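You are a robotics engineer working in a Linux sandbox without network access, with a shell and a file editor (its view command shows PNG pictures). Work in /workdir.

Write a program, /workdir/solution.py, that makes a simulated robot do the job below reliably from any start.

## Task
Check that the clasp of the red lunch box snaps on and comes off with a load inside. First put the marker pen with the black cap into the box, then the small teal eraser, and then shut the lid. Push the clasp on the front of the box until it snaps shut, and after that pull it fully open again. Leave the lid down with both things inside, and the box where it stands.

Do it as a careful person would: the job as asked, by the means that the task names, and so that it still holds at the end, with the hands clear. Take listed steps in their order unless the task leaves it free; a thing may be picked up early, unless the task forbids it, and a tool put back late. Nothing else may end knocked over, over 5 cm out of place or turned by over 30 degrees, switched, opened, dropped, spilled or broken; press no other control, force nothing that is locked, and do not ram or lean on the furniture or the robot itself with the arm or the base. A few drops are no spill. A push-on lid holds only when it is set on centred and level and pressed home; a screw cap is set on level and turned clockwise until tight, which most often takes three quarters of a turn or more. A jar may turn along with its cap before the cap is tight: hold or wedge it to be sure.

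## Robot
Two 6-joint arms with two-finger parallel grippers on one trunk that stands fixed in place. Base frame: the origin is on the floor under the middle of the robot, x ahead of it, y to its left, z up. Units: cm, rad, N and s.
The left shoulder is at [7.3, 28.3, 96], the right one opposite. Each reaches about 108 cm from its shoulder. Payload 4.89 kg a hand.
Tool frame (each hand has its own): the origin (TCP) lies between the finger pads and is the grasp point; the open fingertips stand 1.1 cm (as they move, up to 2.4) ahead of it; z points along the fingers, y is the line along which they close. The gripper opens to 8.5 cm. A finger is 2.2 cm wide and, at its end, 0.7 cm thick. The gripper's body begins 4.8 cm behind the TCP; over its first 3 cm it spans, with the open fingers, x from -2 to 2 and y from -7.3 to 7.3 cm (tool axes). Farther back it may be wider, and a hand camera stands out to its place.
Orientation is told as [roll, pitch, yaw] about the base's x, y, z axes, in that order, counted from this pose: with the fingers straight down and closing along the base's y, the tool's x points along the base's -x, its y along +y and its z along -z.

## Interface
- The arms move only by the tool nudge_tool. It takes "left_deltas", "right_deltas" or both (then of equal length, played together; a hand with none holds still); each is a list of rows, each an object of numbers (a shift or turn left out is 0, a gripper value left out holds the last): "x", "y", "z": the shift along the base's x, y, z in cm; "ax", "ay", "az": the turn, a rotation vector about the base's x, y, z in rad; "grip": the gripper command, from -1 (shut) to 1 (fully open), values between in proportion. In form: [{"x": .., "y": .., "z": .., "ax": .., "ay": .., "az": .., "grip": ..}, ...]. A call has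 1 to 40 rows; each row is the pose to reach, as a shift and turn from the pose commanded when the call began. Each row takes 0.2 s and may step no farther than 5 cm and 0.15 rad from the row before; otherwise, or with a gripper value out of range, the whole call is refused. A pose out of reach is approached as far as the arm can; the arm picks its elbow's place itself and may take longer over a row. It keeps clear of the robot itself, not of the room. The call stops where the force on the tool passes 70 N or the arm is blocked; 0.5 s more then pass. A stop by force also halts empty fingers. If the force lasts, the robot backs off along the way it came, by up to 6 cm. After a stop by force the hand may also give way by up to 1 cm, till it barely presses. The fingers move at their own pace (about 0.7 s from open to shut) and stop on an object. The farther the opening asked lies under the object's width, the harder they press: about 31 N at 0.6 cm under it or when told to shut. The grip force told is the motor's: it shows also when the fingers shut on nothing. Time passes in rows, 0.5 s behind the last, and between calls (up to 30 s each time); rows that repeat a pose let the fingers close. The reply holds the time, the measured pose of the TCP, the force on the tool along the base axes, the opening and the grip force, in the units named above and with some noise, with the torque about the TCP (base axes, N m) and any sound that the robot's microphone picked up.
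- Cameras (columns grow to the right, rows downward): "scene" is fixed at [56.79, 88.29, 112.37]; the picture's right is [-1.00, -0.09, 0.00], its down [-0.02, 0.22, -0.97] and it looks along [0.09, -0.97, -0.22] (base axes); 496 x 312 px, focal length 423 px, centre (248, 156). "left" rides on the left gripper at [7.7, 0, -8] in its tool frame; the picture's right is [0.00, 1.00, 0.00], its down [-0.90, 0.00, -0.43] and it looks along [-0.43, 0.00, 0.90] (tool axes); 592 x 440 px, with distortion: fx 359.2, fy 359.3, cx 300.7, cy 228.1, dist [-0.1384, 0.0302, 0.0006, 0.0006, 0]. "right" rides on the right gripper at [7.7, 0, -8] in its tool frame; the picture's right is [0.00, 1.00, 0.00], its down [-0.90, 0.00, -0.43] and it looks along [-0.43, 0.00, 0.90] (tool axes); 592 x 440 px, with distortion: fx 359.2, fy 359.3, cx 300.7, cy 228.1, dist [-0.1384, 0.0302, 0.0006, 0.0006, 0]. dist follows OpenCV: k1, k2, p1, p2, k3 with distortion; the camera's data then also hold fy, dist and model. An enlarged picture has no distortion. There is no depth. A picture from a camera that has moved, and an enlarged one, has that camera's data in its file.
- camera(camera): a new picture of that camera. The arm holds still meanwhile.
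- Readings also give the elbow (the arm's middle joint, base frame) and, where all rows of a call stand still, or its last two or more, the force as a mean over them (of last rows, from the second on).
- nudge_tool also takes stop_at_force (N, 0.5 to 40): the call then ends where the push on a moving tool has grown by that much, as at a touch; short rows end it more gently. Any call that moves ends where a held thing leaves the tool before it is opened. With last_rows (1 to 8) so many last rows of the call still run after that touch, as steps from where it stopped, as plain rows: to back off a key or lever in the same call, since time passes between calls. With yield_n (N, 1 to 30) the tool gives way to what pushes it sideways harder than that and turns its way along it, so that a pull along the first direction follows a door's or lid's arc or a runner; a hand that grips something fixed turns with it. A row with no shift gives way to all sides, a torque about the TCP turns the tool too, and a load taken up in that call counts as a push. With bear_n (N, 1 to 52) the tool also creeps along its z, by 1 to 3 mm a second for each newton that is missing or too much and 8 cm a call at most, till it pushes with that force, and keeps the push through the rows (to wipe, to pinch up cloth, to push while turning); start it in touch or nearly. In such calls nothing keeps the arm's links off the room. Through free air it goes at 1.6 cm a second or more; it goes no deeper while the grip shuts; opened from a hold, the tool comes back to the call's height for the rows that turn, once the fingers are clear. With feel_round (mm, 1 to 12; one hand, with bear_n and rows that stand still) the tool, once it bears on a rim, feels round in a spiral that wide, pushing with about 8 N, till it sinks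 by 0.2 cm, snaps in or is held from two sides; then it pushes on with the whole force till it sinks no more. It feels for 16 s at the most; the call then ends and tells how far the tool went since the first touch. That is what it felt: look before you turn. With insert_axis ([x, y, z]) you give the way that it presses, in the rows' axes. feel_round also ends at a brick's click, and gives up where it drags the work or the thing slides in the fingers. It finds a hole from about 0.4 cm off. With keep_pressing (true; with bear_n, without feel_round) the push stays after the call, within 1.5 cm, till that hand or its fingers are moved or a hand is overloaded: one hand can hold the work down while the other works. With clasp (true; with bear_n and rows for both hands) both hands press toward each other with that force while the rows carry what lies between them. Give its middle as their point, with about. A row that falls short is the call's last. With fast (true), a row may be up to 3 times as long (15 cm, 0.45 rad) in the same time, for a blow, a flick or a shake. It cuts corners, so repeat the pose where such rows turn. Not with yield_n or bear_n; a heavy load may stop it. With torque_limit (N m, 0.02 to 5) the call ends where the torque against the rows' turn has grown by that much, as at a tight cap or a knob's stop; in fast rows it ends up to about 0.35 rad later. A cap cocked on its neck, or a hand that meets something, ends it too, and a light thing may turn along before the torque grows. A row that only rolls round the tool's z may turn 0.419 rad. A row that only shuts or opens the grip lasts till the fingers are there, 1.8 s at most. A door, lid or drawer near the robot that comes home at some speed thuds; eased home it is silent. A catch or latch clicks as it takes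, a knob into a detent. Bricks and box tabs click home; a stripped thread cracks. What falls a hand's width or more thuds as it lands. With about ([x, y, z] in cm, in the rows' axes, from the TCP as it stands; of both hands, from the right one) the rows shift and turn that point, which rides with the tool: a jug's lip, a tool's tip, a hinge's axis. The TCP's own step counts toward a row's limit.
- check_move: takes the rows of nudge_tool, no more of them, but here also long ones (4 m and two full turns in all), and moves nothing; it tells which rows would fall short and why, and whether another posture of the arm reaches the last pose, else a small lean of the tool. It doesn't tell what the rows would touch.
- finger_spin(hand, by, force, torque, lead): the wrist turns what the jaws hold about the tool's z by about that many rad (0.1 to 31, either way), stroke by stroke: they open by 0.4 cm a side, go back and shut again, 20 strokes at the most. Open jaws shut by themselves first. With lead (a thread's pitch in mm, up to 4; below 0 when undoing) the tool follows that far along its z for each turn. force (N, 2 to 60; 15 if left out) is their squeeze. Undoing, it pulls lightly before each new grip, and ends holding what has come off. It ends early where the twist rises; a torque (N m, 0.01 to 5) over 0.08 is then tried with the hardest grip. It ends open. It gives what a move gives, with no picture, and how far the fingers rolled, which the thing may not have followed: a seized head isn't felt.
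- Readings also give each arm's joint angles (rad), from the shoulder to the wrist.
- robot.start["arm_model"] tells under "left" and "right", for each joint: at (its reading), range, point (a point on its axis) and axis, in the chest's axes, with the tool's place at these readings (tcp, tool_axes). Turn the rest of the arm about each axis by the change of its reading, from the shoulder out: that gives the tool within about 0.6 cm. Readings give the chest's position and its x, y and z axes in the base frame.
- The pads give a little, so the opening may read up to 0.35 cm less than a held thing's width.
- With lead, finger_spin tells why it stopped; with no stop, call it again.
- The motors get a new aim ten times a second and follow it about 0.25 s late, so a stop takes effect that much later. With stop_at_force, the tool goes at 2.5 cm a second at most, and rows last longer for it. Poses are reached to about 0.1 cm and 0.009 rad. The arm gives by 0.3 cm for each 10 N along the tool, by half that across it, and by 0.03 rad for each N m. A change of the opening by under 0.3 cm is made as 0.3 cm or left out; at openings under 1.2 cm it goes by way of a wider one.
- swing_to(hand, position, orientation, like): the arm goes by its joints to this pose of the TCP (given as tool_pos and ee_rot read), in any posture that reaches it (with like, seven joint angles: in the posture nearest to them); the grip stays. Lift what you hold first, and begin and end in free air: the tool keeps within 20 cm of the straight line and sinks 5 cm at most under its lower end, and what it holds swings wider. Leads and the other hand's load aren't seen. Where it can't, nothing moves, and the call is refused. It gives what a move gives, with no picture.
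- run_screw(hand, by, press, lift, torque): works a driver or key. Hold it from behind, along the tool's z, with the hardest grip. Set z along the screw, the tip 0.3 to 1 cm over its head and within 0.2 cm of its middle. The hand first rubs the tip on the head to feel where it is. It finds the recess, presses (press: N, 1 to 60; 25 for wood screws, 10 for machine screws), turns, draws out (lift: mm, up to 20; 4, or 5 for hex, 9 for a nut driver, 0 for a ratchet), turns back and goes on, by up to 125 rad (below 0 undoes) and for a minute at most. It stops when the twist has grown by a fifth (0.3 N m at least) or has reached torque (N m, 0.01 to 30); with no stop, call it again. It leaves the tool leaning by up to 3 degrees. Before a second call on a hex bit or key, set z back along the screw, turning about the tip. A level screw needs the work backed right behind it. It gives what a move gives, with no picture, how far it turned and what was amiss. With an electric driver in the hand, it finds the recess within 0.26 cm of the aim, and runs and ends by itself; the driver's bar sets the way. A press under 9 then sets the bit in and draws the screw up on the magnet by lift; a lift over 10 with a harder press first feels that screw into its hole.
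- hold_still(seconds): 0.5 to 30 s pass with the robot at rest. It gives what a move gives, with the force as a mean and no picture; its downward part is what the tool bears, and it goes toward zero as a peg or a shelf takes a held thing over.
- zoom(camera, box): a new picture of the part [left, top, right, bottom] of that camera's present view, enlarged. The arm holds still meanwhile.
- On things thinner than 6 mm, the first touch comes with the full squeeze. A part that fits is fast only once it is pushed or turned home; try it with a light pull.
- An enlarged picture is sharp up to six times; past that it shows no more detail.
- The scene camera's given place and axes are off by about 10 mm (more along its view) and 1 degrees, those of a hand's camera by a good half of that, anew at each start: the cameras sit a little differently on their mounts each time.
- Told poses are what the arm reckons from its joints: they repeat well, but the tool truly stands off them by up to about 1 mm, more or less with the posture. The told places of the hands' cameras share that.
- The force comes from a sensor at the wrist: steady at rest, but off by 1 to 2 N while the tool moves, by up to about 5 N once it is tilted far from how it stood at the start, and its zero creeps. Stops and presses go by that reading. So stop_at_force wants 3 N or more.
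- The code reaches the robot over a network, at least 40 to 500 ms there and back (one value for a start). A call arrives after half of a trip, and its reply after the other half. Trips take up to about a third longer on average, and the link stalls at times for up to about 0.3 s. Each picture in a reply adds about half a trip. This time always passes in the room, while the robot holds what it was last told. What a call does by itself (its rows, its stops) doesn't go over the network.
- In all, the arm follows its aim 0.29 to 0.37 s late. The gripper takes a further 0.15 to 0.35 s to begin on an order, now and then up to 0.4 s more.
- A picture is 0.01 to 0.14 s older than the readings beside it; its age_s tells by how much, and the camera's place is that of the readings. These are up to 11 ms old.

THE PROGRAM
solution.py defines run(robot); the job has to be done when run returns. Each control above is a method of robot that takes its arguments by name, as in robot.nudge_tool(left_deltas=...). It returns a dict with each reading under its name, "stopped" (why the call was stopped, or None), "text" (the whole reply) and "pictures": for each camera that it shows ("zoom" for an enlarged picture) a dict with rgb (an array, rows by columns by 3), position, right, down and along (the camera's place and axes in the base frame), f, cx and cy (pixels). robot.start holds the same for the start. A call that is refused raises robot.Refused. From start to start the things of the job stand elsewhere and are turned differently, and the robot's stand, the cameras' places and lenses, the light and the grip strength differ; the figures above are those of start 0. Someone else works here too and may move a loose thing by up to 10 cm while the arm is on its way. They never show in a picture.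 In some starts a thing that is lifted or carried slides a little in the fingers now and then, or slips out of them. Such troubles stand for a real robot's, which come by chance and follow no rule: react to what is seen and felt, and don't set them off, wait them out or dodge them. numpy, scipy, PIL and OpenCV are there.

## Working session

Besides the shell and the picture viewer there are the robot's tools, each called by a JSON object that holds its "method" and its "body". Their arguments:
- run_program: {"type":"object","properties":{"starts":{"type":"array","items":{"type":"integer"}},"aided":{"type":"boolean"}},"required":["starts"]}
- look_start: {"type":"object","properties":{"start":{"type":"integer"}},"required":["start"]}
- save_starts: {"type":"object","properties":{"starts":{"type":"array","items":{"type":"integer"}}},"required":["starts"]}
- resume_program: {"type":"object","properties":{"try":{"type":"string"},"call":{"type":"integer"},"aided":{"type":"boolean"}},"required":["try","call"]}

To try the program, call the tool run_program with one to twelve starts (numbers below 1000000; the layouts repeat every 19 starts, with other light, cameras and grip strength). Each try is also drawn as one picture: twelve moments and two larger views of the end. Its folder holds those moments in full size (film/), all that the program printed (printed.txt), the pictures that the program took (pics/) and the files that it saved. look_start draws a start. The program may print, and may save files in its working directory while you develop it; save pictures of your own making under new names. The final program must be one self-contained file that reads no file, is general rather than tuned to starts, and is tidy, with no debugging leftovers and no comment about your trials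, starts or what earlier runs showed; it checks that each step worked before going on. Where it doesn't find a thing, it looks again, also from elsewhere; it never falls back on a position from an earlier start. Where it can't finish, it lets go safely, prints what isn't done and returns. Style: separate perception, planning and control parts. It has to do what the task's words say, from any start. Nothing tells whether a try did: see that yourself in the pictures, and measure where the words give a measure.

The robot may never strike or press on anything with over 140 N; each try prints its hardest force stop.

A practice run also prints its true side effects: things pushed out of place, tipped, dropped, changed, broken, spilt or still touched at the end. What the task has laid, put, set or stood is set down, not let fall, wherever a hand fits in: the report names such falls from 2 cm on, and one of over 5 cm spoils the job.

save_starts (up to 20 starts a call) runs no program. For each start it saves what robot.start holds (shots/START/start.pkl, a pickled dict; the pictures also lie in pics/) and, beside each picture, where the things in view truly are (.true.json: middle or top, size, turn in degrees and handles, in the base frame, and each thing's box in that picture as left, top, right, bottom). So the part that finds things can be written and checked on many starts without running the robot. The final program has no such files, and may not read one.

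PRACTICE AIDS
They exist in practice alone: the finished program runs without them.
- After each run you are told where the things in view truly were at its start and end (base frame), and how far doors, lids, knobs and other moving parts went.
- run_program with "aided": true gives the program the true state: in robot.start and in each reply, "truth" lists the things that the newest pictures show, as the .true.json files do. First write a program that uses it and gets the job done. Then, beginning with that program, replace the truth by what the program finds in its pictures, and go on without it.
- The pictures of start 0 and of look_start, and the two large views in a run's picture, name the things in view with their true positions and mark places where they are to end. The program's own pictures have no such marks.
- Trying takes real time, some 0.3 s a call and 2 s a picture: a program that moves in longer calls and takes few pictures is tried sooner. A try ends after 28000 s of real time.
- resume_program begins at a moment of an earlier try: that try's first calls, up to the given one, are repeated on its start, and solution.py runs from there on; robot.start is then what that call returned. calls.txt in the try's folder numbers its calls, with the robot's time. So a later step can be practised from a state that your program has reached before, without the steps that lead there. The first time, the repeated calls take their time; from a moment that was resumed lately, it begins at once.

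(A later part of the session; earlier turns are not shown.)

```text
r err [-0.01  0.03  0.03] at [-19.32 -45.67  27.39] F [0.0, 0.2, 0.0] M [-0.03, 0.01, 0.01] w 8.52 t 27.9
     box [75.9, 33.1, 78.1] -86.0 0 lid 105.0 clasp 70.1 []
r err [-0.01 -0.02  0.  ] at [ -6.67 -43.47  30.4 ] F [0.0, 0.0, -0.2] M [0.0, 0.0, -0.01] w 8.52 t 31.6
     box [75.9, 33.1, 78.1] -86.0 0 lid 105.0 clasp 70.1 []
r err [ 0.01  0.01 -0.02] at [ -2.49 -43.83  22.88] F [0.1, -0.2, 0.1] M [0.03, 0.0, 0.0] w 4.39 t 34.7
     box [75.9, 33.1, 78.1] -86.0 0 lid 105.0 clasp 70.1 []
r err [ 0.    0.06 -0.05] at [  0.49 -44.02  11.85] F [0.0, -0.1, 0.4] M [0.02, -0.02, 0.0] w 4.39 t 36.5
     box [75.9, 33.1, 78.1] -86.0 0 lid 105.0 clasp 70.1 []
r err [ 0.01 -0.01 -0.01] at [ -2.49 -43.85  22.89] F [0.0, 0.0, 0.0] M [-0.01, 0.01, -0.01] w 4.39 t 38.7
     box [75.9, 33.1, 78.1] -86.0 0 lid 105.0 clasp 70.1 []
r err [-0.05  0.03  0.06] at [-14.09 -41.28  22.66] F [0.3, -0.3, 0.1] M [0.07, 0.06, 0.01] w 4.39 t 40.2
     box [75.9, 33.1, 78.1] -86.0 0 lid 105.0 clasp 70.1 []
r err [-0.01 -0.03 -0.01] at [-11.06 -41.58  11.59] F [0.0, -0.3, 0.8] M [0.03, 0.0, 0.0] w 4.39 t 42.0
     box [75.9, 33.1, 78.1] -86.0 0 lid 105.0 clasp 70.1 []
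r err [-0.03  0.05  0.  ] at [-14.07 -41.26  22.6 ] F [0.0, 0.1, -0.7] M [-0.02, 0.0, -0.01] w 4.39 t 44.2
     box [75.9, 33.1, 78.1] -86.0 0 lid 105.0 clasp 70.1 []

start 3: the program ran to its end; ended at 40 s after 24 calls; force stops 0; side effects: none; picture: runs/008_start3/film.png
truly, at the start (base frame, cm): marker pen middle [85.1, -20.0, 76.9], turned 124.0 degrees; lunch box middle [80.1, 7.7, 78.2], turned -94.0 degrees; eraser middle [65.7, -30.3, 76.6], turned -78.0 degrees; lunch box lid middle [91.3, 6.9, 87.0], turned to 105.0 degrees (shut 0.0, open 105.0); lunch box clasp middle [71.4, 8.3, 78.8], turned to 70.1 degrees (shut 0.0, open 80.0)
truly, at the end (base frame, cm): marker pen middle [85.1, -20.0, 76.9], turned 124.0 degrees; lunch box middle [80.1, 7.7, 78.2], turned -94.0 degrees; eraser middle [65.7, -30.3, 76.6], turned -78.0 degrees; lunch box lid middle [91.3, 6.9, 87.0], turned to 105.0 degrees (shut 0.0, open 105.0); lunch box clasp middle [71.4, 8.3, 78.8], turned to 70.1 degrees (shut 0.0, open 80.0); charging plug middle [85.8, -43.7, 76.4], turned -154.0 degrees
truly, parts that move: lunch box lid turns from 0 (shut) to 105 (open) degrees: 105 at the start, 105 to 105 on the way, 105 at the end; lunch box clasp turns from 0 (shut) to 80 (open) degrees: 70.1 at the start, 70.1 to 70.1 on the way, 70.1 at the end; near front hook tab turns from 90 (shut) to 0 (open) degrees: 36 at the start, 20 to 36 on the way, 20 at the end; near lid corner tab turns from 90 (shut) to 0 (open) degrees: 41.9 at the start, 41.9 to 41.9 on the way, 41.9 at the end; tuck flap turns from 90 (shut) to 0 (open) degrees: 0 at the start, 0 to 0 on the way, 0 at the end; near lid side flap turns from 90 (shut) to 0 (open) degrees: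 31.9 at the start, 31.9 to 31.9 on the way, 31.9 at the end; near back hook tab turns from 90 (shut) to 0 (open) degrees: 62 at the start, 62 to 62 on the way, 62 at the end; near end wall turns from 90 (shut) to 0 (open) degrees: 38 at the start, 38 to 38 on the way, 38 at the end
r err [ 0.01  0.01 -0.05] at [-36.66 -50.37  35.95] F [-0.5, 0.3, 0.3] M [-0.04, -0.06, 0.0] w 8.52 t 2.1
     box [80.1, 7.7, 78.2] -94.0 0 lid 105.0 clasp 70.1 []
l err [-0.01 -0.    0.  ] at [-8.59 17.   30.4 ] F [0.3, 0.3, -0.3] M [-0.05, 0.04, -0.03] w 8.52 t 5.0
     box [80.1, 7.7, 78.2] -94.0 0 lid 105.0 clasp 70.1 []
l err [0.02 0.04 0.02] at [-20.74  12.92  27.38] F [1.1, 0.0, -0.2] M [-0.03, 0.15, -0.03] w 8.52 t 8.2
     box [80.1, 7.7, 78.2] -94.0 0 lid 105.0 clasp 70.1 []
l err [ 0.01  0.   -0.02] at [-8.11 10.5  30.38] F [-0.4, 0.9, 0.0] M [-0.16, -0.05, -0.03] w 8.52 t 11.4
     box [80.1, 7.7, 78.2] -94.0 0 lid 105.0 clasp 70.1 []
l err [-0.04  0.02 -0.01] at [-4.04  0.02 27.99] F [0.0, 0.5, 0.3] M [-0.1, -0.02, -0.02] w 8.52 t 14.6
     box [80.1, 7.7, 78.2] -94.0 0 lid 105.0 clasp 70.1 []
l err [0.01 0.   0.  ] at [-42.6   34.41  36.  ] F [0.2, -0.3, -0.4] M [0.03, 0.03, -0.04] w 8.52 t 18.6
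     box [80.1, 7.7, 78.2] -94.0 0 lid 105.0 clasp 70.1 []
r err [-0.    0.05 -0.08] at [ -5.61 -25.36  30.32] F [-0.4, 0.1, -0.3] M [-0.02, -0.05, 0.0] w 8.52 t 21.8
     box [80.1, 7.7, 78.2] -94.0 0 lid 105.0 clasp 70.1 []
r err [ 0.03  0.01 -0.01] at [-18.22 -23.02  27.35] F [0.0, 0.1, -0.4] M [-0.05, 0.01, 0.0] w 8.52 t 25.0
     box [80.1, 7.7, 78.2] -94.0 0 lid 105.0 clasp 70.1 []
r err [-0.   -0.01  0.01] at [ -6.06 -18.92  30.41] F [-0.7, 0.1, 0.2] M [-0.04, -0.08, 0.0] w 8.52 t 28.3
     box [80.1, 7.7, 78.2] -94.0 0 lid 105.0 clasp 70.1 []
r err [0.03 0.03 0.02] at [  3.96 -27.46  22.92] F [-0.1, 0.5, -0.3] M [-0.08, 0.0, 0.02] w 4.44 t 30.1
     box [80.1, 7.7, 78.2] -94.0 0 lid 105.0 clasp 70.1 []
r err [ 0.05 -0.02 -0.01] at [  6.97 -27.3   11.89] F [-0.2, 0.6, 1.4] M [-0.1, 0.01, -0.01] w 4.44 t 31.6
     box [80.1, 7.7, 78.2] -94.0 0 lid 105.0 clasp 70.1 []
r err [ 0.01  0.   -0.01] at [  3.94 -27.49  22.89] F [-0.8, -0.4, -0.7] M [0.05, -0.11, -0.01] w 4.44 t 33.3
     box [80.1, 7.7, 78.2] -94.0 0 lid 105.0 clasp 70.1 []
r err [ 0.09 -0.01 -0.03] at [-14.61 -39.13  22.57] F [-0.4, 1.3, -0.1] M [-0.19, -0.04, -0.02] w 4.44 t 36.1
     box [80.1, 7.7, 78.2] -94.0 0 lid 105.0 clasp 70.1 []
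r err [ 0.08  0.05 -0.01] at [-11.64 -38.86  11.59] F [-0.6, 0.2, 0.1] M [-0.03, -0.07, 0.02] w 4.44 t 38.5
     box [80.1, 7.7, 78.2] -94.0 0 lid 105.0 clasp 70.1 []
r err [-0.05  0.02  0.02] at [-14.76 -39.11  22.62] F [-0.3, 0.7, -0.6] M [-0.1, -0.01, -0.02] w 4.44 t 40.2
     box [80.1, 7.7, 78.2] -94.0 0 lid 105.0 clasp 70.1 []

start 5: the program ran to its end; ended at 47 s after 24 calls; force stops 0; side effects: none; picture: runs/008_start5/film.png
truly, at the start (base frame, cm): marker pen middle [71.8, -12.9, 76.9], turned -162.0 degrees; lunch box middle [68.1, 23.1, 78.1], turned -85.0 degrees; eraser middle [75.8, -24.0, 76.6], turned 33.0 degrees; lunch box lid middle [79.2, 24.2, 87.0], turned to 105.0 degrees (shut 0.0, open 105.0); lunch box clasp middle [59.4, 22.3, 78.8], turned to 70.1 degrees (shut 0.0, open 80.0)
truly, at the end (base frame, cm): marker pen middle [71.8, -12.9, 76.9], turned -162.0 degrees; lunch box middle [68.1, 23.1, 78.1], turned -85.0 degrees; eraser middle [75.8, -24.0, 76.6], turned 33.0 degrees; lunch box lid middle [79.2, 24.2, 87.0], turned to 105.0 degrees (shut 0.0, open 105.0); lunch box clasp middle [59.4, 22.3, 78.8], turned to 70.1 degrees (shut 0.0, open 80.0); charging plug middle [80.8, -38.7, 76.4], turned -154.0 degrees; mobile phone middle [101.1, -37.8, 76.5], turned -93.0 degrees; near front hook tab middle [104.6, -2.9, 78.3], turned to 20.0 degrees (shut 90.0, open 0.0)
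truly, parts that move: lunch box lid turns from 0 (shut) to 105 (open) degrees: 105 at the start, 105 to 105 on the way, 105 at the end; lunch box clasp turns from 0 (shut) to 80 (open) degrees: 70.1 at the start, 70.1 to 70.1 on the way, 70.1 at the end; near lid corner tab turns from 90 (shut) to 0 (open) degrees: 41.9 at the start, 41.9 to 41.9 on the way, 41.9 at the end; near lid side flap turns from 90 (shut) to 0 (open) degrees: 31.9 at the start, 31.9 to 31.9 on the way, 31.9 at the end; near front hook tab turns from 90 (shut) to 0 (open) degrees: 36 at the start, 20 to 36 on the way, 20 at the end; near lid corner tab turns from 90 (shut) to 0 (open) degrees: 0 at the start, 0 to 0 on the way, 0 at the end; tuck flap turns from 90 (shut) to 0 (open) degrees: 0 at the start, 0 to 0 on the way, 0 at the end; near back hook tab turns from 90 (shut) to 0 (open) degrees: 62 at the start, 62 to 62 on the way, 62 at the end
r err [-0.02  0.02 -0.01] at [-34.26 -59.97  35.99] F [0.0, 0.2, 0.4] M [-0.05, -0.02, 0.0] w 8.52 t 2.7
     box [68.1, 23.1, 78.1] -85.0 0 lid 105.0 clasp 70.1 []
l err [ 0.02 -0.   -0.02] at [ 4.84  1.69 30.38] F [0.3, -0.1, 0.2] M [-0.01, 0.05, 0.02] w 8.52 t 5.8
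     box [68.1, 23.1, 78.1] -85.0 0 lid 105.0 clasp 70.1 []
l err [-0.02 -0.03  0.  ] at [-7.9  -0.35 27.36] F [0.0, 0.2, 1.1] M [-0.04, 0.04, 0.0] w 8.52 t 9.7
     box [68.1, 23.1, 78.1] -85.0 0 lid 105.0 clasp 70.1 []
l err [-0.05 -0.01 -0.08] at [ 4.12 -4.8  30.32] F [0.3, -0.1, -0.1] M [-0.03, 0.05, 0.0] w 8.52 t 13.6
     box [68.1, 23.1, 78.1] -85.0 0 lid 105.0 clasp 70.1 []
l err [ 0.02 -0.04 -0.04] at [-3.98 -0.04 27.96] F [0.6, -0.3, 0.0] M [0.05, 0.07, 0.0] w 8.52 t 17.2
     box [68.1, 23.1, 78.1] -85.0 0 lid 105.0 clasp 70.1 []
l err [-0.02 -0.06 -0.02] at [-25.81  24.53  35.98] F [-0.1, -0.1, 0.1] M [0.01, -0.03, 0.01] w 8.52 t 20.8
     box [68.1, 23.1, 78.1] -85.0 0 lid 105.0 clasp 70.1 []
r err [ 0.03 -0.01 -0.08] at [  0.62 -40.63  30.32] F [-0.2, -0.4, 0.1] M [0.07, -0.03, 0.01] w 8.52 t 24.2
     box [68.1, 23.1, 78.1] -85.0 0 lid 105.0 clasp 70.1 []
r err [ 0.02 -0.03  0.  ] at [-11.45 -36.17  27.36] F [-0.4, -0.4, -0.2] M [0.08, -0.07, 0.04] w 8.52 t 28.1
     box [68.1, 23.1, 78.1] -85.0 0 lid 105.0 clasp 70.1 []
r err [-0.04 -0.02 -0.02] at [  1.2  -34.15  30.38] F [-0.1, -0.1, 0.0] M [0.01, -0.03, 0.01] w 8.52 t 32.0
     box [68.1, 23.1, 78.1] -85.0 0 lid 105.0 clasp 70.1 []
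r err [0.01 0.   0.03] at [ -2.88 -35.89  22.93] F [0.5, -0.1, 0.2] M [0.02, 0.06, 0.02] w 4.4 t 36.2
     box [68.1, 23.1, 78.1] -85.0 0 lid 105.0 clasp 70.1 []
r err [ 0.01 -0.01  0.02] at [  0.11 -36.2   11.92] F [0.3, 0.2, 0.6] M [-0.01, 0.03, 0.03] w 4.4 t 38.1
     box [68.1, 23.1, 78.1] -85.0 0 lid 105.0 clasp 70.1 []
r err [-0.04  0.   -0.01] at [ -2.93 -35.89  22.89] F [0.2, -0.1, -0.1] M [0.03, 0.02, 0.0] w 4.4 t 40.4
     box [68.1, 23.1, 78.1] -85.0 0 lid 105.0 clasp 70.1 []
r err [-0.01 -0.03  0.01] at [ -0.02 -47.36  22.61] F [-0.1, 0.3, 0.1] M [-0.04, -0.02, 0.01] w 4.4 t 42.3
     box [68.1, 23.1, 78.1] -85.0 0 lid 105.0 clasp 70.1 []
r err [ 0.   -0.02  0.01] at [  2.97 -47.65  11.61] F [-0.2, 0.0, 0.4] M [0.01, -0.05, 0.02] w 4.4 t 44.0
     box [68.1, 23.1, 78.1] -85.0 0 lid 105.0 clasp 70.1 []
r err [0.02 0.02 0.01] at [  0.01 -47.32  22.61] F [0.1, 0.2, 0.0] M [0.0, -0.01, 0.01] w 4.4 t 46.4
     box [68.1, 23.1, 78.1] -85.0 0 lid 105.0 clasp 70.1 []

start 6: the program ran to its end; ended at 39 s after 24 calls; force stops 0; side effects: none; picture: runs/008_start6/film.png
truly, at the start (base frame, cm): marker pen middle [71.5, -18.2, 76.9], turned -18.0 degrees; lunch box middle [70.0, 15.0, 78.1], turned -90.0 degrees; eraser middle [66.0, -6.5, 76.6], turned -108.0 degrees; lunch box lid middle [81.2, 15.0, 87.0], turned to 105.0 degrees (shut 0.0, open 105.0); lunch box clasp middle [61.3, 15.0, 78.8], turned to 70.1 degrees (shut 0.0, open 80.0)
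truly, at the end (base frame, cm): marker pen middle [71.5, -18.2, 76.9], turned -18.0 degrees; lunch box middle [70.0, 15.0, 78.1], turned -90.0 degrees; eraser middle [66.0, -6.5, 76.6], turned -108.0 degrees; lunch box lid middle [81.2, 15.0, 87.0], turned to 105.0 degrees (shut 0.0, open 105.0); lunch box clasp middle [61.3, 15.0, 78.8], turned to 70.1 degrees (shut 0.0, open 80.0)
truly, parts that move: lunch box lid turns from 0 (shut) to 105 (open) degrees: 105 at the start, 105 to 105 on the way, 105 at the end; lunch box clasp turns from 0 (shut) to 80 (open) degrees: 70.1 at the start, 70.1 to 70.1 on the way, 70.1 at the end; near lid corner tab turns from 90 (shut) to 0 (open) degrees: 41.9 at the start, 41.9 to 41.9 on the way, 41.9 at the end; near front hook tab turns from 90 (shut) to 0 (open) degrees: 36 at the start, 36 to 36 on the way, 36 at the end; near lid corner tab turns from 90 (shut) to 0 (open) degrees: 0 at the start, 0 to 0 on the way, 0 at the end; tuck flap turns from 90 (shut) to 0 (open) degrees: 0 at the start, 0 to 0 on the way, 0 at the end; near lid side flap turns from 90 (shut) to 0 (open) degrees: 31.9 at the start, 31.9 to 31.9 on the way, 31.9 at the end; tuck flap turns from 90 (shut) to 0 (open) degrees: 0 at the start, 0 to 0 on the way, 0 at the end
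r err [ 0.    0.05 -0.03] at [-30.   -54.95  35.97] F [0.6, 1.0, -0.2] M [-0.15, 0.1, 0.0] w 8.51 t 2.1
     box [70.0, 15.0, 78.1] -90.0 0 lid 105.0 clasp 70.1 []
l err [ 0.05  0.03 -0.04] at [ 2.78 10.29 30.36] F [-0.3, 0.4, 0.3] M [-0.06, -0.02, -0.01] w 8.51 t 4.9
     box [70.0, 15.0, 78.1] -90.0 0 lid 105.0 clasp 70.1 []
l err [ 0.    0.   -0.02] at [-9.71  7.   27.34] F [1.8, -0.5, -0.7] M [0.05, 0.24, 0.01] w 8.51 t 8.1
     box [70.0, 15.0, 78.1] -90.0 0 lid 105.0 clasp 70.1 []
l err [-0.01  0.02 -0.02] at [ 2.72  3.76 30.38] F [-0.1, 0.7, 0.5] M [-0.08, -0.02, -0.02] w 8.51 t 11.2
     box [70.0, 15.0, 78.1] -90.0 0 lid 105.0 clasp 70.1 []
l err [0.02 0.   0.01] at [-3.98  0.   28.01] F [0.1, 0.2, 0.2] M [-0.03, 0.02, -0.01] w 8.51 t 14.4
     box [70.0, 15.0, 78.1] -90.0 0 lid 105.0 clasp 70.1 []
l err [ 0.01  0.01 -0.01] at [-29.99  30.01  35.99] F [0.4, -0.2, 0.1] M [0.04, 0.07, 0.01] w 8.51 t 17.6
     box [70.0, 15.0, 78.1] -90.0 0 lid 105.0 clasp 70.1 []
r err [ 0.02  0.03 -0.05] at [  2.75 -32.23  30.35] F [0.2, 0.0, -0.5] M [0.02, 0.04, -0.01] w 8.51 t 20.8
     box [70.0, 15.0, 78.1] -90.0 0 lid 105.0 clasp 70.1 []
r err [0.02 0.03 0.  ] at [ -9.69 -28.97  27.36] F [1.0, 0.5, 0.5] M [-0.08, 0.13, -0.02] w 8.51 t 23.9
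     box [70.0, 15.0, 78.1] -90.0 0 lid 105.0 clasp 70.1 []
r err [0.02 0.02 0.04] at [  2.75 -25.72  30.44] F [0.5, -0.1, -0.4] M [0.01, 0.07, -0.01] w 8.51 t 27.1
     box [70.0, 15.0, 78.1] -90.0 0 lid 105.0 clasp 70.1 []
r err [ 0.02  0.06 -0.02] at [ -1.48 -33.14  22.88] F [0.5, 0.0, 0.0] M [-0.02, 0.08, -0.01] w 4.39 t 29.4
     box [70.0, 15.0, 78.1] -90.0 0 lid 105.0 clasp 70.1 []
r err [-0.01 -0.04  0.03] at [  1.49 -33.24  11.93] F [0.0, -0.2, 0.0] M [0.01, 0.0, 0.0] w 4.39 t 30.9
     box [70.0, 15.0, 78.1] -90.0 0 lid 105.0 clasp 70.1 []
r err [-0.06  0.02  0.  ] at [ -1.56 -33.18  22.9 ] F [0.4, 0.5, -1.2] M [-0.06, 0.06, -0.01] w 4.46 t 32.5
     box [70.0, 15.0, 78.1] -90.0 0 lid 105.0 clasp 70.1 []
r err [-0.02  0.03 -0.03] at [ -7.02 -21.47  22.57] F [0.4, -0.1, 0.2] M [0.01, 0.05, -0.01] w 4.39 t 35.7
     box [70.0, 15.0, 78.1] -90.0 0 lid 105.0 clasp 70.1 []
r err [ 0.04 -0.02 -0.04] at [ -3.96 -21.52  11.56] F [-0.1, -0.1, -0.3] M [0.01, 0.0, -0.01] w 4.39 t 37.2
     box [70.0, 15.0, 78.1] -90.0 0 lid 105.0 clasp 70.1 []
r err [ 0.    0.03 -0.06] at [ -7.   -21.47  22.54] F [0.2, -0.1, -1.1] M [0.01, 0.03, -0.01] w 4.46 t 38.8
     box [70.0, 15.0, 78.1] -90.0 0 lid 105.0 clasp 70.1 []

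start 8: the program ran to its end; ended at 32 s after 20 calls; force stops 0; side effects: none; picture: runs/008_start8/film.png
truly, at the start (base frame, cm): marker pen middle [76.6, -16.6, 76.9], turned 167.0 degrees; lunch box middle [73.1, 30.7, 78.1], turned -84.0 degrees; eraser middle [89.7, 4.2, 76.6], turned 73.0 degrees; lunch box lid middle [84.2, 31.9, 87.0], turned to 105.0 degrees (shut 0.0, open 105.0); lunch box clasp middle [64.5, 29.7, 78.8], turned to 70.1 degrees (shut 0.0, open 80.0)
truly, at the end (base frame, cm): marker pen middle [76.6, -16.6, 76.9], turned 167.0 degrees; lunch box middle [73.1, 30.7, 78.1], turned -84.0 degrees; eraser middle [89.7, 4.2, 76.6], turned 73.0 degrees; lunch box lid middle [84.2, 31.9, 87.0], turned to 105.0 degrees (shut 0.0, open 105.0); lunch box clasp middle [64.5, 29.7, 78.8], turned to 70.1 degrees (shut 0.0, open 80.0); charging plug middle [80.8, -38.7, 76.4], turned -154.0 degrees; near front hook tab middle [104.6, -2.9, 78.3], turned to 20.0 degrees (shut 90.0, open 0.0); mobile phone middle [101.1, -37.8, 76.5], turned -93.0 degrees; near end wall middle [103.5, 3.3, 77.6], turned to 38.0 degrees (shut 90.0, open 0.0)
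truly, parts that move: lunch box lid turns from 0 (shut) to 105 (open) degrees: 105 at the start, 105 to 105 on the way, 105 at the end; lunch box clasp turns from 0 (shut) to 80 (open) degrees: 70.1 at the start, 70.1 to 70.1 on the way, 70.1 at the end; near lid corner tab turns from 90 (shut) to 0 (open) degrees: 41.9 at the start, 41.9 to 41.9 on the way, 41.9 at the end; near lid side flap turns from 90 (shut) to 0 (open) degrees: 31.9 at the start, 31.9 to 31.9 on the way, 31.9 at the end; near front hook tab turns from 90 (shut) to 0 (open) degrees: 36 at the start, 20 to 36 on the way, 20 at the end; near lid corner tab turns from 90 (shut) to 0 (open) degrees: 0 at the start, 0 to 0 on the way, 0 at the end; near back hook tab turns from 90 (shut) to 0 (open) degrees: 62 at the start, 62 to 62 on the way, 62 at the end; tuck flap turns from 90 (shut) to 0 (open) degrees: 0 at the start, 0 to 0 on the way, 0 at the end
r err [-0.01 -0.02  0.  ] at [-40.72 -66.63  36.  ] F [0.1, -0.3, -0.5] M [0.04, 0.04, 0.0] w 8.5 t 2.7
     box [73.1, 30.7, 78.1] -84.0 0 lid 105.0 clasp 70.1 []
l err [-0.   -0.05  0.03] at [-0.97 -5.42 30.43] F [0.0, 0.6, -0.2] M [-0.08, 0.01, 0.0] w 8.5 t 5.5
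     box [73.1, 30.7, 78.1] -84.0 0 lid 105.0 clasp 70.1 []
l err [-0.05  0.04  0.01] at [-13.74  -7.19  27.37] F [-0.3, -0.8, 0.6] M [0.12, -0.05, 0.04] w 8.5 t 8.6
     box [73.1, 30.7, 78.1] -84.0 0 lid 105.0 clasp 70.1 []
l err [-0.03  0.    0.01] at [ -1.72 -11.84  30.41] F [-0.6, 0.1, -0.1] M [-0.02, -0.09, 0.0] w 8.5 t 11.7
     box [73.1, 30.7, 78.1] -84.0 0 lid 105.0 clasp 70.1 []
l err [-0.04 -0.03  0.02] at [-4.05 -0.02 28.02] F [0.7, 0.1, 0.0] M [0.01, 0.08, 0.0] w 8.5 t 14.6
     box [73.1, 30.7, 78.1] -84.0 0 lid 105.0 clasp 70.1 []
l err [-0.05  0.   -0.05] at [-31.37  17.87  35.95] F [0.3, 0.1, -0.2] M [0.01, 0.04, -0.01] w 8.5 t 17.3
     box [73.1, 30.7, 78.1] -84.0 0 lid 105.0 clasp 70.1 []
r err [ 0.01  0.08 -0.01] at [ -5.65 -47.55  30.39] F [0.4, -0.4, -0.1] M [0.03, 0.07, 0.01] w 8.5 t 20.3
     box [73.1, 30.7, 78.1] -84.0 0 lid 105.0 clasp 70.1 []
r err [-0.03 -0.01 -0.03] at [-17.7  -43.02  27.33] F [1.4, -0.7, -0.1] M [0.11, 0.23, 0.03] w 8.5 t 23.4
     box [73.1, 30.7, 78.1] -84.0 0 lid 105.0 clasp 70.1 []
r err [ 0.04 -0.03  0.02] at [ -4.91 -41.18  30.42] F [0.2, 0.1, -0.3] M [-0.02, 0.03, 0.0] w 8.5 t 26.5
     box [73.1, 30.7, 78.1] -84.0 0 lid 105.0 clasp 70.1 []
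r err [ 0.   -0.05  0.02] at [ -4.73 -47.12  22.92] F [-0.3, 0.3, 0.5] M [-0.05, -0.02, 0.01] w 4.45 t 29.0
     box [73.1, 30.7, 78.1] -84.0 0 lid 105.0 clasp 70.1 []
r err [ 0.    0.02 -0.06] at [ -1.74 -47.38  11.84] F [-0.2, -0.2, 0.0] M [0.04, -0.04, 0.02] w 4.45 t 30.5
     box [73.1, 30.7, 78.1] -84.0 0 lid 105.0 clasp 70.1 []
r err [0.   0.02 0.04] at [ -4.72 -47.05  22.94] F [0.7, -0.1, -0.4] M [0.0, 0.11, 0.0] w 4.45 t 32.0
     box [73.1, 30.7, 78.1] -84.0 0 lid 105.0 clasp 70.1 []

start 9: the program ran to its end; ended at 37 s after 20 calls; force stops 0; side effects: none; picture: runs/008_start9/film.png
truly, at the start (base frame, cm): marker pen middle [73.0, -13.0, 76.9], turned -69.0 degrees; lunch box middle [66.4, 29.6, 78.1], turned -81.0 degrees; eraser middle [82.6, 4.7, 76.6], turned 98.0 degrees; lunch box lid middle [77.5, 31.3, 87.0], turned to 105.0 degrees (shut 0.0, open 105.0); lunch box clasp middle [57.8, 28.2, 78.8], turned to 70.1 degrees (shut 0.0, open 80.0)
truly, at the end (base frame, cm): marker pen middle [73.0, -13.0, 76.9], turned -69.0 degrees; lunch box middle [66.4, 29.6, 78.1], turned -81.0 degrees; eraser middle [82.6, 4.7, 76.6], turned 98.0 degrees; lunch box lid middle [77.5, 31.3, 87.0], turned to 105.0 degrees (shut 0.0, open 105.0); lunch box clasp middle [57.8, 28.2, 78.8], turned to 70.1 degrees (shut 0.0, open 80.0); charging plug middle [80.8, -38.7, 76.4], turned -154.0 degrees; near front hook tab middle [104.6, -2.9, 78.3], turned to 20.0 degrees (shut 90.0, open 0.0); near end wall middle [103.5, 3.3, 77.6], turned to 38.0 degrees (shut 90.0, open 0.0)
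truly, parts that move: lunch box lid turns from 0 (shut) to 105 (open) degrees: 105 at the start, 105 to 105 on the way, 105 at the end; lunch box clasp turns from 0 (shut) to 80 (open) degrees: 70.1 at the start, 70.1 to 70.1 on the way, 70.1 at the end; near lid corner tab turns from 90 (shut) to 0 (open) degrees: 41.9 at the start, 41.9 to 41.9 on the way, 41.9 at the end; near lid side flap turns from 90 (shut) to 0 (open) degrees: 31.9 at the start, 31.9 to 31.9 on the way, 31.9 at the end; near front hook tab turns from 90 (shut) to 0 (open) degrees: 36 at the start, 20 to 36 on the way, 20 at the end; near lid corner tab turns from 90 (shut) to 0 (open) degrees: 0 at the start, 0 to 0 on the way, 0 at the end; tuck flap turns from 90 (shut) to 0 (open) degrees: 0 at the start, 0 to 0 on the way, 0 at the end; near back hook tab turns from 90 (shut) to 0 (open) degrees: 62 at the start, 62 to 62 on the way, 62 at the end
r err [-0.08  0.05 -0.02] at [-36.6  -64.8   35.98] F [-0.2, 0.3, 0.4] M [-0.02, -0.02, 0.0] w 8.5 t 2.8
     box [66.4, 29.6, 78.1] -81.0 0 lid 105.0 clasp 70.1 []
l err [ 0.01 -0.02  0.01] at [ 5.62 -5.26 30.41] F [-0.8, 0.8, 0.2] M [-0.1, -0.13, 0.0] w 8.5 t 5.9
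     box [66.4, 29.6, 78.1] -81.0 0 lid 105.0 clasp 70.1 []
l err [-0.02  0.03 -0.01] at [-7.19 -6.57 27.35] F [-1.3, -0.3, 0.9] M [0.05, -0.15, 0.01] w 8.5 t 9.5
     box [66.4, 29.6, 78.1] -81.0 0 lid 105.0 clasp 70.1 []
l err [-0.01  0.05  0.02] at [  4.63 -11.63  30.42] F [-0.4, -0.1, 0.3] M [0.02, -0.07, 0.0] w 8.5 t 13.1
     box [66.4, 29.6, 78.1] -81.0 0 lid 105.0 clasp 70.1 []
l err [ 0. -0.  0.] at [-4. -0. 28.] F [0.2, -0.8, 0.2] M [0.13, 0.02, -0.01] w 8.5 t 16.5
     box [66.4, 29.6, 78.1] -81.0 0 lid 105.0 clasp 70.1 []
l err [-0.07  0.   -0.05] at [-23.86  19.19  35.95] F [0.2, 0.0, 0.5] M [0.0, 0.0, 0.0] w 8.5 t 19.5
     box [66.4, 29.6, 78.1] -81.0 0 lid 105.0 clasp 70.1 []
r err [ 0.01  0.06 -0.04] at [ -0.74 -47.22  30.36] F [-0.1, 0.0, 0.0] M [0.01, -0.01, 0.01] w 8.5 t 23.0
     box [66.4, 29.6, 78.1] -81.0 0 lid 105.0 clasp 70.1 []
r err [ 0.03 -0.07 -0.01] at [-12.55 -42.27  27.35] F [0.1, -0.1, -0.7] M [0.04, 0.0, 0.01] w 8.5 t 26.6
     box [66.4, 29.6, 78.1] -81.0 0 lid 105.0 clasp 70.1 []
r err [-0.05  0.04  0.02] at [  0.17 -40.79  30.42] F [-0.2, 0.1, -0.1] M [-0.01, -0.01, 0.0] w 8.5 t 30.2
     box [66.4, 29.6, 78.1] -81.0 0 lid 105.0 clasp 70.1 []
r err [ 0.02  0.   -0.02] at [ -2.8  -42.66  22.88] F [-0.2, 0.2, 0.3] M [-0.03, -0.02, 0.02] w 4.37 t 32.8
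     box [66.4, 29.6, 78.1] -81.0 0 lid 105.0 clasp 70.1 []
r err [0.05 0.01 0.05] at [  0.19 -43.11  11.95] F [0.3, 0.1, 0.6] M [-0.01, 0.05, 0.02] w 4.37 t 34.5
     box [66.4, 29.6, 78.1] -81.0 0 lid 105.0 clasp 70.1 []
r err [ 0.02 -0.02 -0.06] at [ -2.81 -42.68  22.84] F [-0.2, -0.2, -0.2] M [0.05, -0.02, -0.01] w 4.37 t 36.5
     box [66.4, 29.6, 78.1] -81.0 0 lid 105.0 clasp 70.1 []

start 14: the program ran to its end; ended at 42 s after 24 calls; force stops 0; side effects: none; picture: runs/008_start14/film.png
truly, at the start (base frame, cm): marker pen middle [78.0, -15.0, 76.9], turned -90.0 degrees; lunch box middle [71.7, 20.4, 78.1], turned -101.0 degrees; eraser middle [72.6, -22.1, 76.6], turned -57.0 degrees; lunch box lid middle [82.7, 18.2, 87.0], turned to 105.0 degrees (shut 0.0, open 105.0); lunch box clasp middle [63.2, 22.1, 78.8], turned to 70.1 degrees (shut 0.0, open 80.0)
truly, at the end (base frame, cm): marker pen middle [78.0, -15.0, 76.9], turned -90.0 degrees; lunch box middle [71.7, 20.4, 78.1], turned -101.0 degrees; eraser middle [72.6, -22.1, 76.6], turned -57.0 degrees; lunch box lid middle [82.7, 18.2, 87.0], turned to 105.0 degrees (shut 0.0, open 105.0); lunch box clasp middle [63.2, 22.1, 78.8], turned to 70.1 degrees (shut 0.0, open 80.0); charging plug middle [80.8, -38.7, 76.4], turned -154.0 degrees; mobile phone middle [101.1, -37.8, 76.5], turned -93.0 degrees; near front hook tab middle [104.6, -2.9, 78.3], turned to 20.0 degrees (shut 90.0, open 0.0)
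truly, parts that move: lunch box lid turns from 0 (shut) to 105 (open) degrees: 105 at the start, 105 to 105 on the way, 105 at the end; lunch box clasp turns from 0 (shut) to 80 (open) degrees: 70.1 at the start, 70.1 to 70.1 on the way, 70.1 at the end; near front hook tab turns from 90 (shut) to 0 (open) degrees: 36 at the start, 20 to 36 on the way, 20 at the end; near lid corner tab turns from 90 (shut) to 0 (open) degrees: 0 at the start, 0 to 41.9 on the way, 41.9 at the end; near back hook tab turns from 90 (shut) to 0 (open) degrees: 62 at the start, 62 to 62 on the way, 62 at the end; tuck flap turns from 90 (shut) to 0 (open) degrees: 0 at the start, 0 to 0 on the way, 0 at the end; tuck flap turns from 90 (shut) to 0 (open) degrees: 0 at the start, 0 to 0 on the way, 0 at the end; near lid corner tab turns from 90 (shut) to 0 (open) degrees: 41.9 at the start, 41.9 to 41.9 on the way, 41.9 at the end
[-0.06  0.01 -0.02] at [-19.04 -65.52  35.98] F [1.2, 0.1, 0.1] M [-0.04, 0.17, 0.0] w 8.51 t 2.6
     box [71.7, 20.4, 78.1] -101.0 0 lid 105.0 clasp 70.1 []
l err [-0.   -0.03  0.04] at [ 0.04  4.94 30.44] F [-0.6, -0.5, 0.4] M [0.08, -0.08, -0.01] w 8.51 t 5.6
     box [71.7, 20.4, 78.1] -101.0 0 lid 105.0 clasp 70.1 []
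l err [-0.02  0.04  0.03] at [-11.53  -0.68  27.39] F [-0.1, -0.6, -1.0] M [0.08, -0.1, 0.03] w 8.51 t 9.2
     box [71.7, 20.4, 78.1] -101.0 0 lid 105.0 clasp 70.1 []
l err [-0.03 -0.02  0.02] at [ 1.32 -1.45 30.42] F [-1.1, 0.3, 0.4] M [-0.04, -0.15, -0.01] w 8.51 t 12.7
     box [71.7, 20.4, 78.1] -101.0 0 lid 105.0 clasp 70.1 []
l err [-0.03  0.02  0.03] at [-4.03  0.01 28.03] F [0.1, -0.9, 0.2] M [0.15, -0.01, -0.01] w 8.51 t 16.4
     box [71.7, 20.4, 78.1] -101.0 0 lid 105.0 clasp 70.1 []
l err [-0.03 -0.03 -0.01] at [-36.    17.73  35.99] F [0.0, -0.7, 0.0] M [0.13, -0.03, -0.03] w 8.51 t 19.8
     box [71.7, 20.4, 78.1] -101.0 0 lid 105.0 clasp 70.1 []
r err [-0.04  0.02 -0.08] at [  8.5  -36.68  30.32] F [0.1, 0.0, -0.4] M [0.0, 0.01, -0.01] w 8.51 t 23.1
     box [71.7, 20.4, 78.1] -101.0 0 lid 105.0 clasp 70.1 []
r err [-0.02  0.01  0.04] at [ -4.32 -35.98  27.4 ] F [0.6, -0.1, 0.6] M [0.04, 0.09, 0.0] w 8.51 t 26.6
     box [71.7, 20.4, 78.1] -101.0 0 lid 105.0 clasp 70.1 []
r err [-0.04 -0.   -0.01] at [  7.2  -30.31  30.39] F [0.7, -0.8, -0.2] M [0.09, 0.1, 0.01] w 8.51 t 30.1
     box [71.7, 20.4, 78.1] -101.0 0 lid 105.0 clasp 70.1 []
r err [0.04 0.04 0.  ] at [ 10.34 -33.98  22.9 ] F [-0.4, -0.2, -0.2] M [0.01, -0.07, 0.0] w 4.45 t 32.6
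     box [71.7, 20.4, 78.1] -101.0 0 lid 105.0 clasp 70.1 []
r err [-0.02  0.05 -0.03] at [ 13.22 -33.38  11.87] F [0.4, -0.3, 0.5] M [0.03, 0.05, 0.02] w 4.45 t 34.3
     box [71.7, 20.4, 78.1] -101.0 0 lid 105.0 clasp 70.1 []
r err [-0.02  0.02 -0.04] at [ 10.29 -34.01  22.86] F [-0.3, -0.9, -0.1] M [0.14, -0.05, 0.0] w 4.45 t 36.2
     box [71.7, 20.4, 78.1] -101.0 0 lid 105.0 clasp 70.1 []
r err [-0.03  0.05 -0.02] at [  6.4  -42.02  22.58] F [0.2, -1.2, 0.0] M [0.17, 0.06, 0.01] w 4.45 t 38.0
     box [71.7, 20.4, 78.1] -101.0 0 lid 105.0 clasp 70.1 []
r err [ 0.    0.01 -0.02] at [  9.38 -41.45  11.58] F [0.3, -0.2, 0.0] M [0.04, 0.06, -0.02] w 4.45 t 39.7
     box [71.7, 20.4, 78.1] -101.0 0 lid 105.0 clasp 70.1 []
r err [-0.06  0.04 -0.03] at [  6.37 -42.03  22.57] F [1.2, 0.0, 0.3] M [-0.01, 0.19, -0.02] w 4.45 t 41.6
     box [71.7, 20.4, 78.1] -101.0 0 lid 105.0 clasp 70.1 []

start 16: the program ran to its end; ended at 42 s after 24 calls; force stops 0; side effects: none; picture: runs/008_start16/film.png
truly, at the start (base frame, cm): marker pen middle [83.9, -14.1, 76.9], turned 88.0 degrees; lunch box middle [74.8, 25.1, 78.1], turned -101.0 degrees; eraser middle [70.4, -14.3, 76.6], turned -167.0 degrees; lunch box lid middle [85.8, 22.9, 87.0], turned to 105.0 degrees (shut 0.0, open 105.0); lunch box clasp middle [66.3, 26.8, 78.8], turned to 70.1 degrees (shut 0.0, open 80.0)
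truly, at the end (base frame, cm): marker pen middle [83.9, -14.1, 76.9], turned 88.0 degrees; lunch box middle [74.8, 25.1, 78.1], turned -101.0 degrees; eraser middle [70.4, -14.3, 76.6], turned -167.0 degrees; lunch box lid middle [85.8, 22.9, 87.0], turned to 105.0 degrees (shut 0.0, open 105.0); lunch box clasp middle [66.3, 26.8, 78.8], turned to 70.1 degrees (shut 0.0, open 80.0); charging plug middle [80.8, -38.7, 76.4], turned -154.0 degrees; near front hook tab middle [104.6, -2.9, 78.3], turned to 20.0 degrees (shut 90.0, open 0.0)
truly, parts that move: lunch box lid turns from 0 (shut) to 105 (open) degrees: 105 at the start, 105 to 105 on the way, 105 at the end; lunch box clasp turns from 0 (shut) to 80 (open) degrees: 70.1 at the start, 70.1 to 70.1 on the way, 70.1 at the end; near front hook tab turns from 90 (shut) to 0 (open) degrees: 36 at the start, 20 to 36 on the way, 20 at the end; near lid corner tab turns from 90 (shut) to 0 (open) degrees: 0 at the start, 0 to 41.9 on the way, 41.9 at the end; tuck flap turns from 90 (shut) to 0 (open) degrees: 0 at the start, 0 to 0 on the way, 0 at the end; near back hook tab turns from 90 (shut) to 0 (open) degrees: 62 at the start, 62 to 62 on the way, 62 at the end; tuck flap turns from 90 (shut) to 0 (open) degrees: 0 at the start, 0 to 0 on the way, 0 at the end; near lid corner tab turns from 90 (shut) to 0 (open) degrees: 41.9 at the start, 41.9 to 41.9 on the way, 41.9 at the end
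04 -0.04] at [-21.14 -70.71  35.96] F [-0.1, -0.3, -0.1] M [0.04, -0.01, -0.01] w 8.5 t 2.3
     box [74.8, 25.1, 78.1] -101.0 0 lid 105.0 clasp 70.1 []
l err [-0.03 -0.05 -0.05] at [-2.08 -0.31 30.35] F [-0.4, 0.6, -0.2] M [-0.08, -0.04, 0.0] w 8.5 t 5.2
     box [74.8, 25.1, 78.1] -101.0 0 lid 105.0 clasp 70.1 []
l err [-0.02  0.03 -0.04] at [-13.62  -5.91  27.32] F [0.3, 0.5, -0.8] M [-0.06, 0.02, -0.02] w 8.5 t 8.4
     box [74.8, 25.1, 78.1] -101.0 0 lid 105.0 clasp 70.1 []
l err [-0.01  0.04 -0.02] at [-0.77 -6.61 30.38] F [-0.2, -0.2, -0.3] M [0.04, -0.03, 0.0] w 8.5 t 11.6
     box [74.8, 25.1, 78.1] -101.0 0 lid 105.0 clasp 70.1 []
l err [-0.06  0.03  0.06] at [-4.07  0.02 28.06] F [0.1, 0.0, 0.1] M [0.02, 0.02, 0.0] w 8.5 t 15.0
     box [74.8, 25.1, 78.1] -101.0 0 lid 105.0 clasp 70.1 []
l err [-0.05 -0.03 -0.03] at [-38.12  12.5   35.97] F [-0.3, 0.6, 0.1] M [-0.06, -0.04, 0.0] w 8.5 t 18.0
     box [74.8, 25.1, 78.1] -101.0 0 lid 105.0 clasp 70.1 []
r err [-0.06  0.04 -0.02] at [  6.38 -41.89  30.38] F [-0.5, -0.8, -0.4] M [0.12, -0.05, -0.01] w 8.5 t 21.1
     box [74.8, 25.1, 78.1] -101.0 0 lid 105.0 clasp 70.1 []
r err [ 0.    0.03 -0.02] at [ -6.4  -41.18  27.34] F [0.5, -1.0, 1.8] M [0.1, 0.13, 0.03] w 8.5 t 24.3
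     box [74.8, 25.1, 78.1] -101.0 0 lid 105.0 clasp 70.1 []
r err [-0.    0.03 -0.01] at [  5.13 -35.5   30.39] F [-0.3, -0.1, -0.3] M [0.0, -0.06, -0.01] w 8.5 t 27.4
     box [74.8, 25.1, 78.1] -101.0 0 lid 105.0 clasp 70.1 []
r err [-0.01 -0.01 -0.01] at [ 13.81 -37.2   22.89] F [-0.2, -0.7, -0.2] M [0.06, -0.01, -0.02] w 4.45 t 32.8
     box [74.8, 25.1, 78.1] -101.0 0 lid 105.0 clasp 70.1 []
r err [-0.04 -0.02  0.01] at [ 16.72 -36.62  11.91] F [-0.6, -0.8, -0.1] M [0.09, -0.07, 0.01] w 4.45 t 34.4
     box [74.8, 25.1, 78.1] -101.0 0 lid 105.0 clasp 70.1 []
r err [ 0.01 -0.01 -0.01] at [ 13.83 -37.2   22.89] F [0.5, -0.5, -0.7] M [0.09, 0.08, -0.01] w 4.45 t 35.9
     box [74.8, 25.1, 78.1] -101.0 0 lid 105.0 clasp 70.1 []
r err [ 0.   -0.02  0.01] at [  0.63 -40.1   22.61] F [-0.1, 0.1, -0.5] M [-0.03, -0.01, -0.01] w 4.45 t 38.9
     box [74.8, 25.1, 78.1] -101.0 0 lid 105.0 clasp 70.1 []
r err [ 0.03  0.   -0.06] at [  3.6  -39.48  11.54] F [0.0, -0.7, -0.3] M [0.1, 0.0, -0.01] w 4.41 t 40.4
     box [74.8, 25.1, 78.1] -101.0 0 lid 105.0 clasp 70.1 []
r err [-0.03 -0.02  0.05] at [  0.6  -40.11  22.65] F [-0.7, -0.4, -0.6] M [0.06, -0.09, -0.01] w 4.45 t 42.0
     box [74.8, 25.1, 78.1] -101.0 0 lid 105.0 clasp 70.1 []

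start 17: the program ran to its end; ended at 40 s after 24 calls; force stops 0; side effects: none; picture: runs/008_start17/film.png
truly, at the start (base frame, cm): marker pen middle [73.6, -21.1, 76.9], turned -150.0 degrees; lunch box middle [64.6, 12.0, 78.1], turned -77.0 degrees; eraser middle [61.7, -28.0, 76.6], turned -132.0 degrees; lunch box lid middle [75.5, 14.5, 87.0], turned to 105.0 degrees (shut 0.0, open 105.0); lunch box clasp middle [56.1, 10.1, 78.8], turned to 70.1 degrees (shut 0.0, open 80.0)
truly, at the end (base frame, cm): marker pen middle [73.6, -21.1, 76.9], turned -150.0 degrees; lunch box middle [64.6, 12.0, 78.1], turned -77.0 degrees; eraser middle [61.7, -28.0, 76.6], turned -132.0 degrees; lunch box lid middle [75.5, 14.5, 87.0], turned to 105.0 degrees (shut 0.0, open 105.0); lunch box clasp middle [56.1, 10.1, 78.8], turned to 70.1 degrees (shut 0.0, open 80.0); charging plug middle [80.8, -43.7, 76.4], turned -154.0 degrees
truly, parts that move: lunch box lid turns from 0 (shut) to 105 (open) degrees: 105 at the start, 105 to 105 on the way, 105 at the end; lunch box clasp turns from 0 (shut) to 80 (open) degrees: 70.1 at the start, 70.1 to 70.1 on the way, 70.1 at the end; near lid corner tab turns from 90 (shut) to 0 (open) degrees: 41.9 at the start, 41.9 to 41.9 on the way, 41.9 at the end; near front hook tab turns from 90 (shut) to 0 (open) degrees: 36 at the start, 36 to 36 on the way, 36 at the end; near lid corner tab turns from 90 (shut) to 0 (open) degrees: 0 at the start, 0 to 0 on the way, 0 at the end; tuck flap turns from 90 (shut) to 0 (open) degrees: 0 at the start, 0 to 0 on the way, 0 at the end; near lid side flap turns from 90 (shut) to 0 (open) degrees: 31.9 at the start, 31.9 to 31.9 on the way,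 31.9 at the end; tuck flap turns from 90 (shut) to 0 (open) degrees: 0 at the start, 0 to 0 on the way, 0 at the end
r err [-0.02  0.01 -0.03] at [-35.41 -45.33  35.97] F [0.0, 0.4, -0.1] M [-0.05, 0.0, -0.01] w 8.5 t 2.2
     box [64.6, 12.0, 78.1] -77.0 0 lid 105.0 clasp 70.1 []
l err [-0.01 -0.06  0.  ] at [10.81 11.1  30.4 ] F [-0.6, 0.3, 0.4] M [-0.05, -0.1, 0.0] w 8.5 t 5.1
     box [64.6, 12.0, 78.1] -77.0 0 lid 105.0 clasp 70.1 []
l err [-0.03  0.01 -0.04] at [-2.04 10.72 27.32] F [0.4, 0.7, -0.4] M [-0.09, 0.01, -0.03] w 8.5 t 8.4
     box [64.6, 12.0, 78.1] -77.0 0 lid 105.0 clasp 70.1 []
l err [ 0.02  0.02 -0.02] at [ 9.43  4.81 30.38] F [0.2, 0.3, 0.8] M [-0.06, 0.02, 0.0] w 8.5 t 11.7
     box [64.6, 12.0, 78.1] -77.0 0 lid 105.0 clasp 70.1 []
l err [-0.03 -0.02 -0.01] at [-4.03 -0.02 27.99] F [0.2, 0.2, 0.8] M [-0.02, 0.03, 0.0] w 8.5 t 14.6
     box [64.6, 12.0, 78.1] -77.0 0 lid 105.0 clasp 70.1 []
l err [-0.03 -0.02 -0.07] at [-16.81  37.57  35.93] F [0.0, -0.8, 0.3] M [0.11, -0.01, -0.01] w 8.5 t 18.1
     box [64.6, 12.0, 78.1] -77.0 0 lid 105.0 clasp 70.1 []
r err [-0.    0.03  0.02] at [  1.53 -30.3   30.42] F [-0.3, 0.0, 0.4] M [-0.01, -0.06, 0.0] w 8.5 t 21.2
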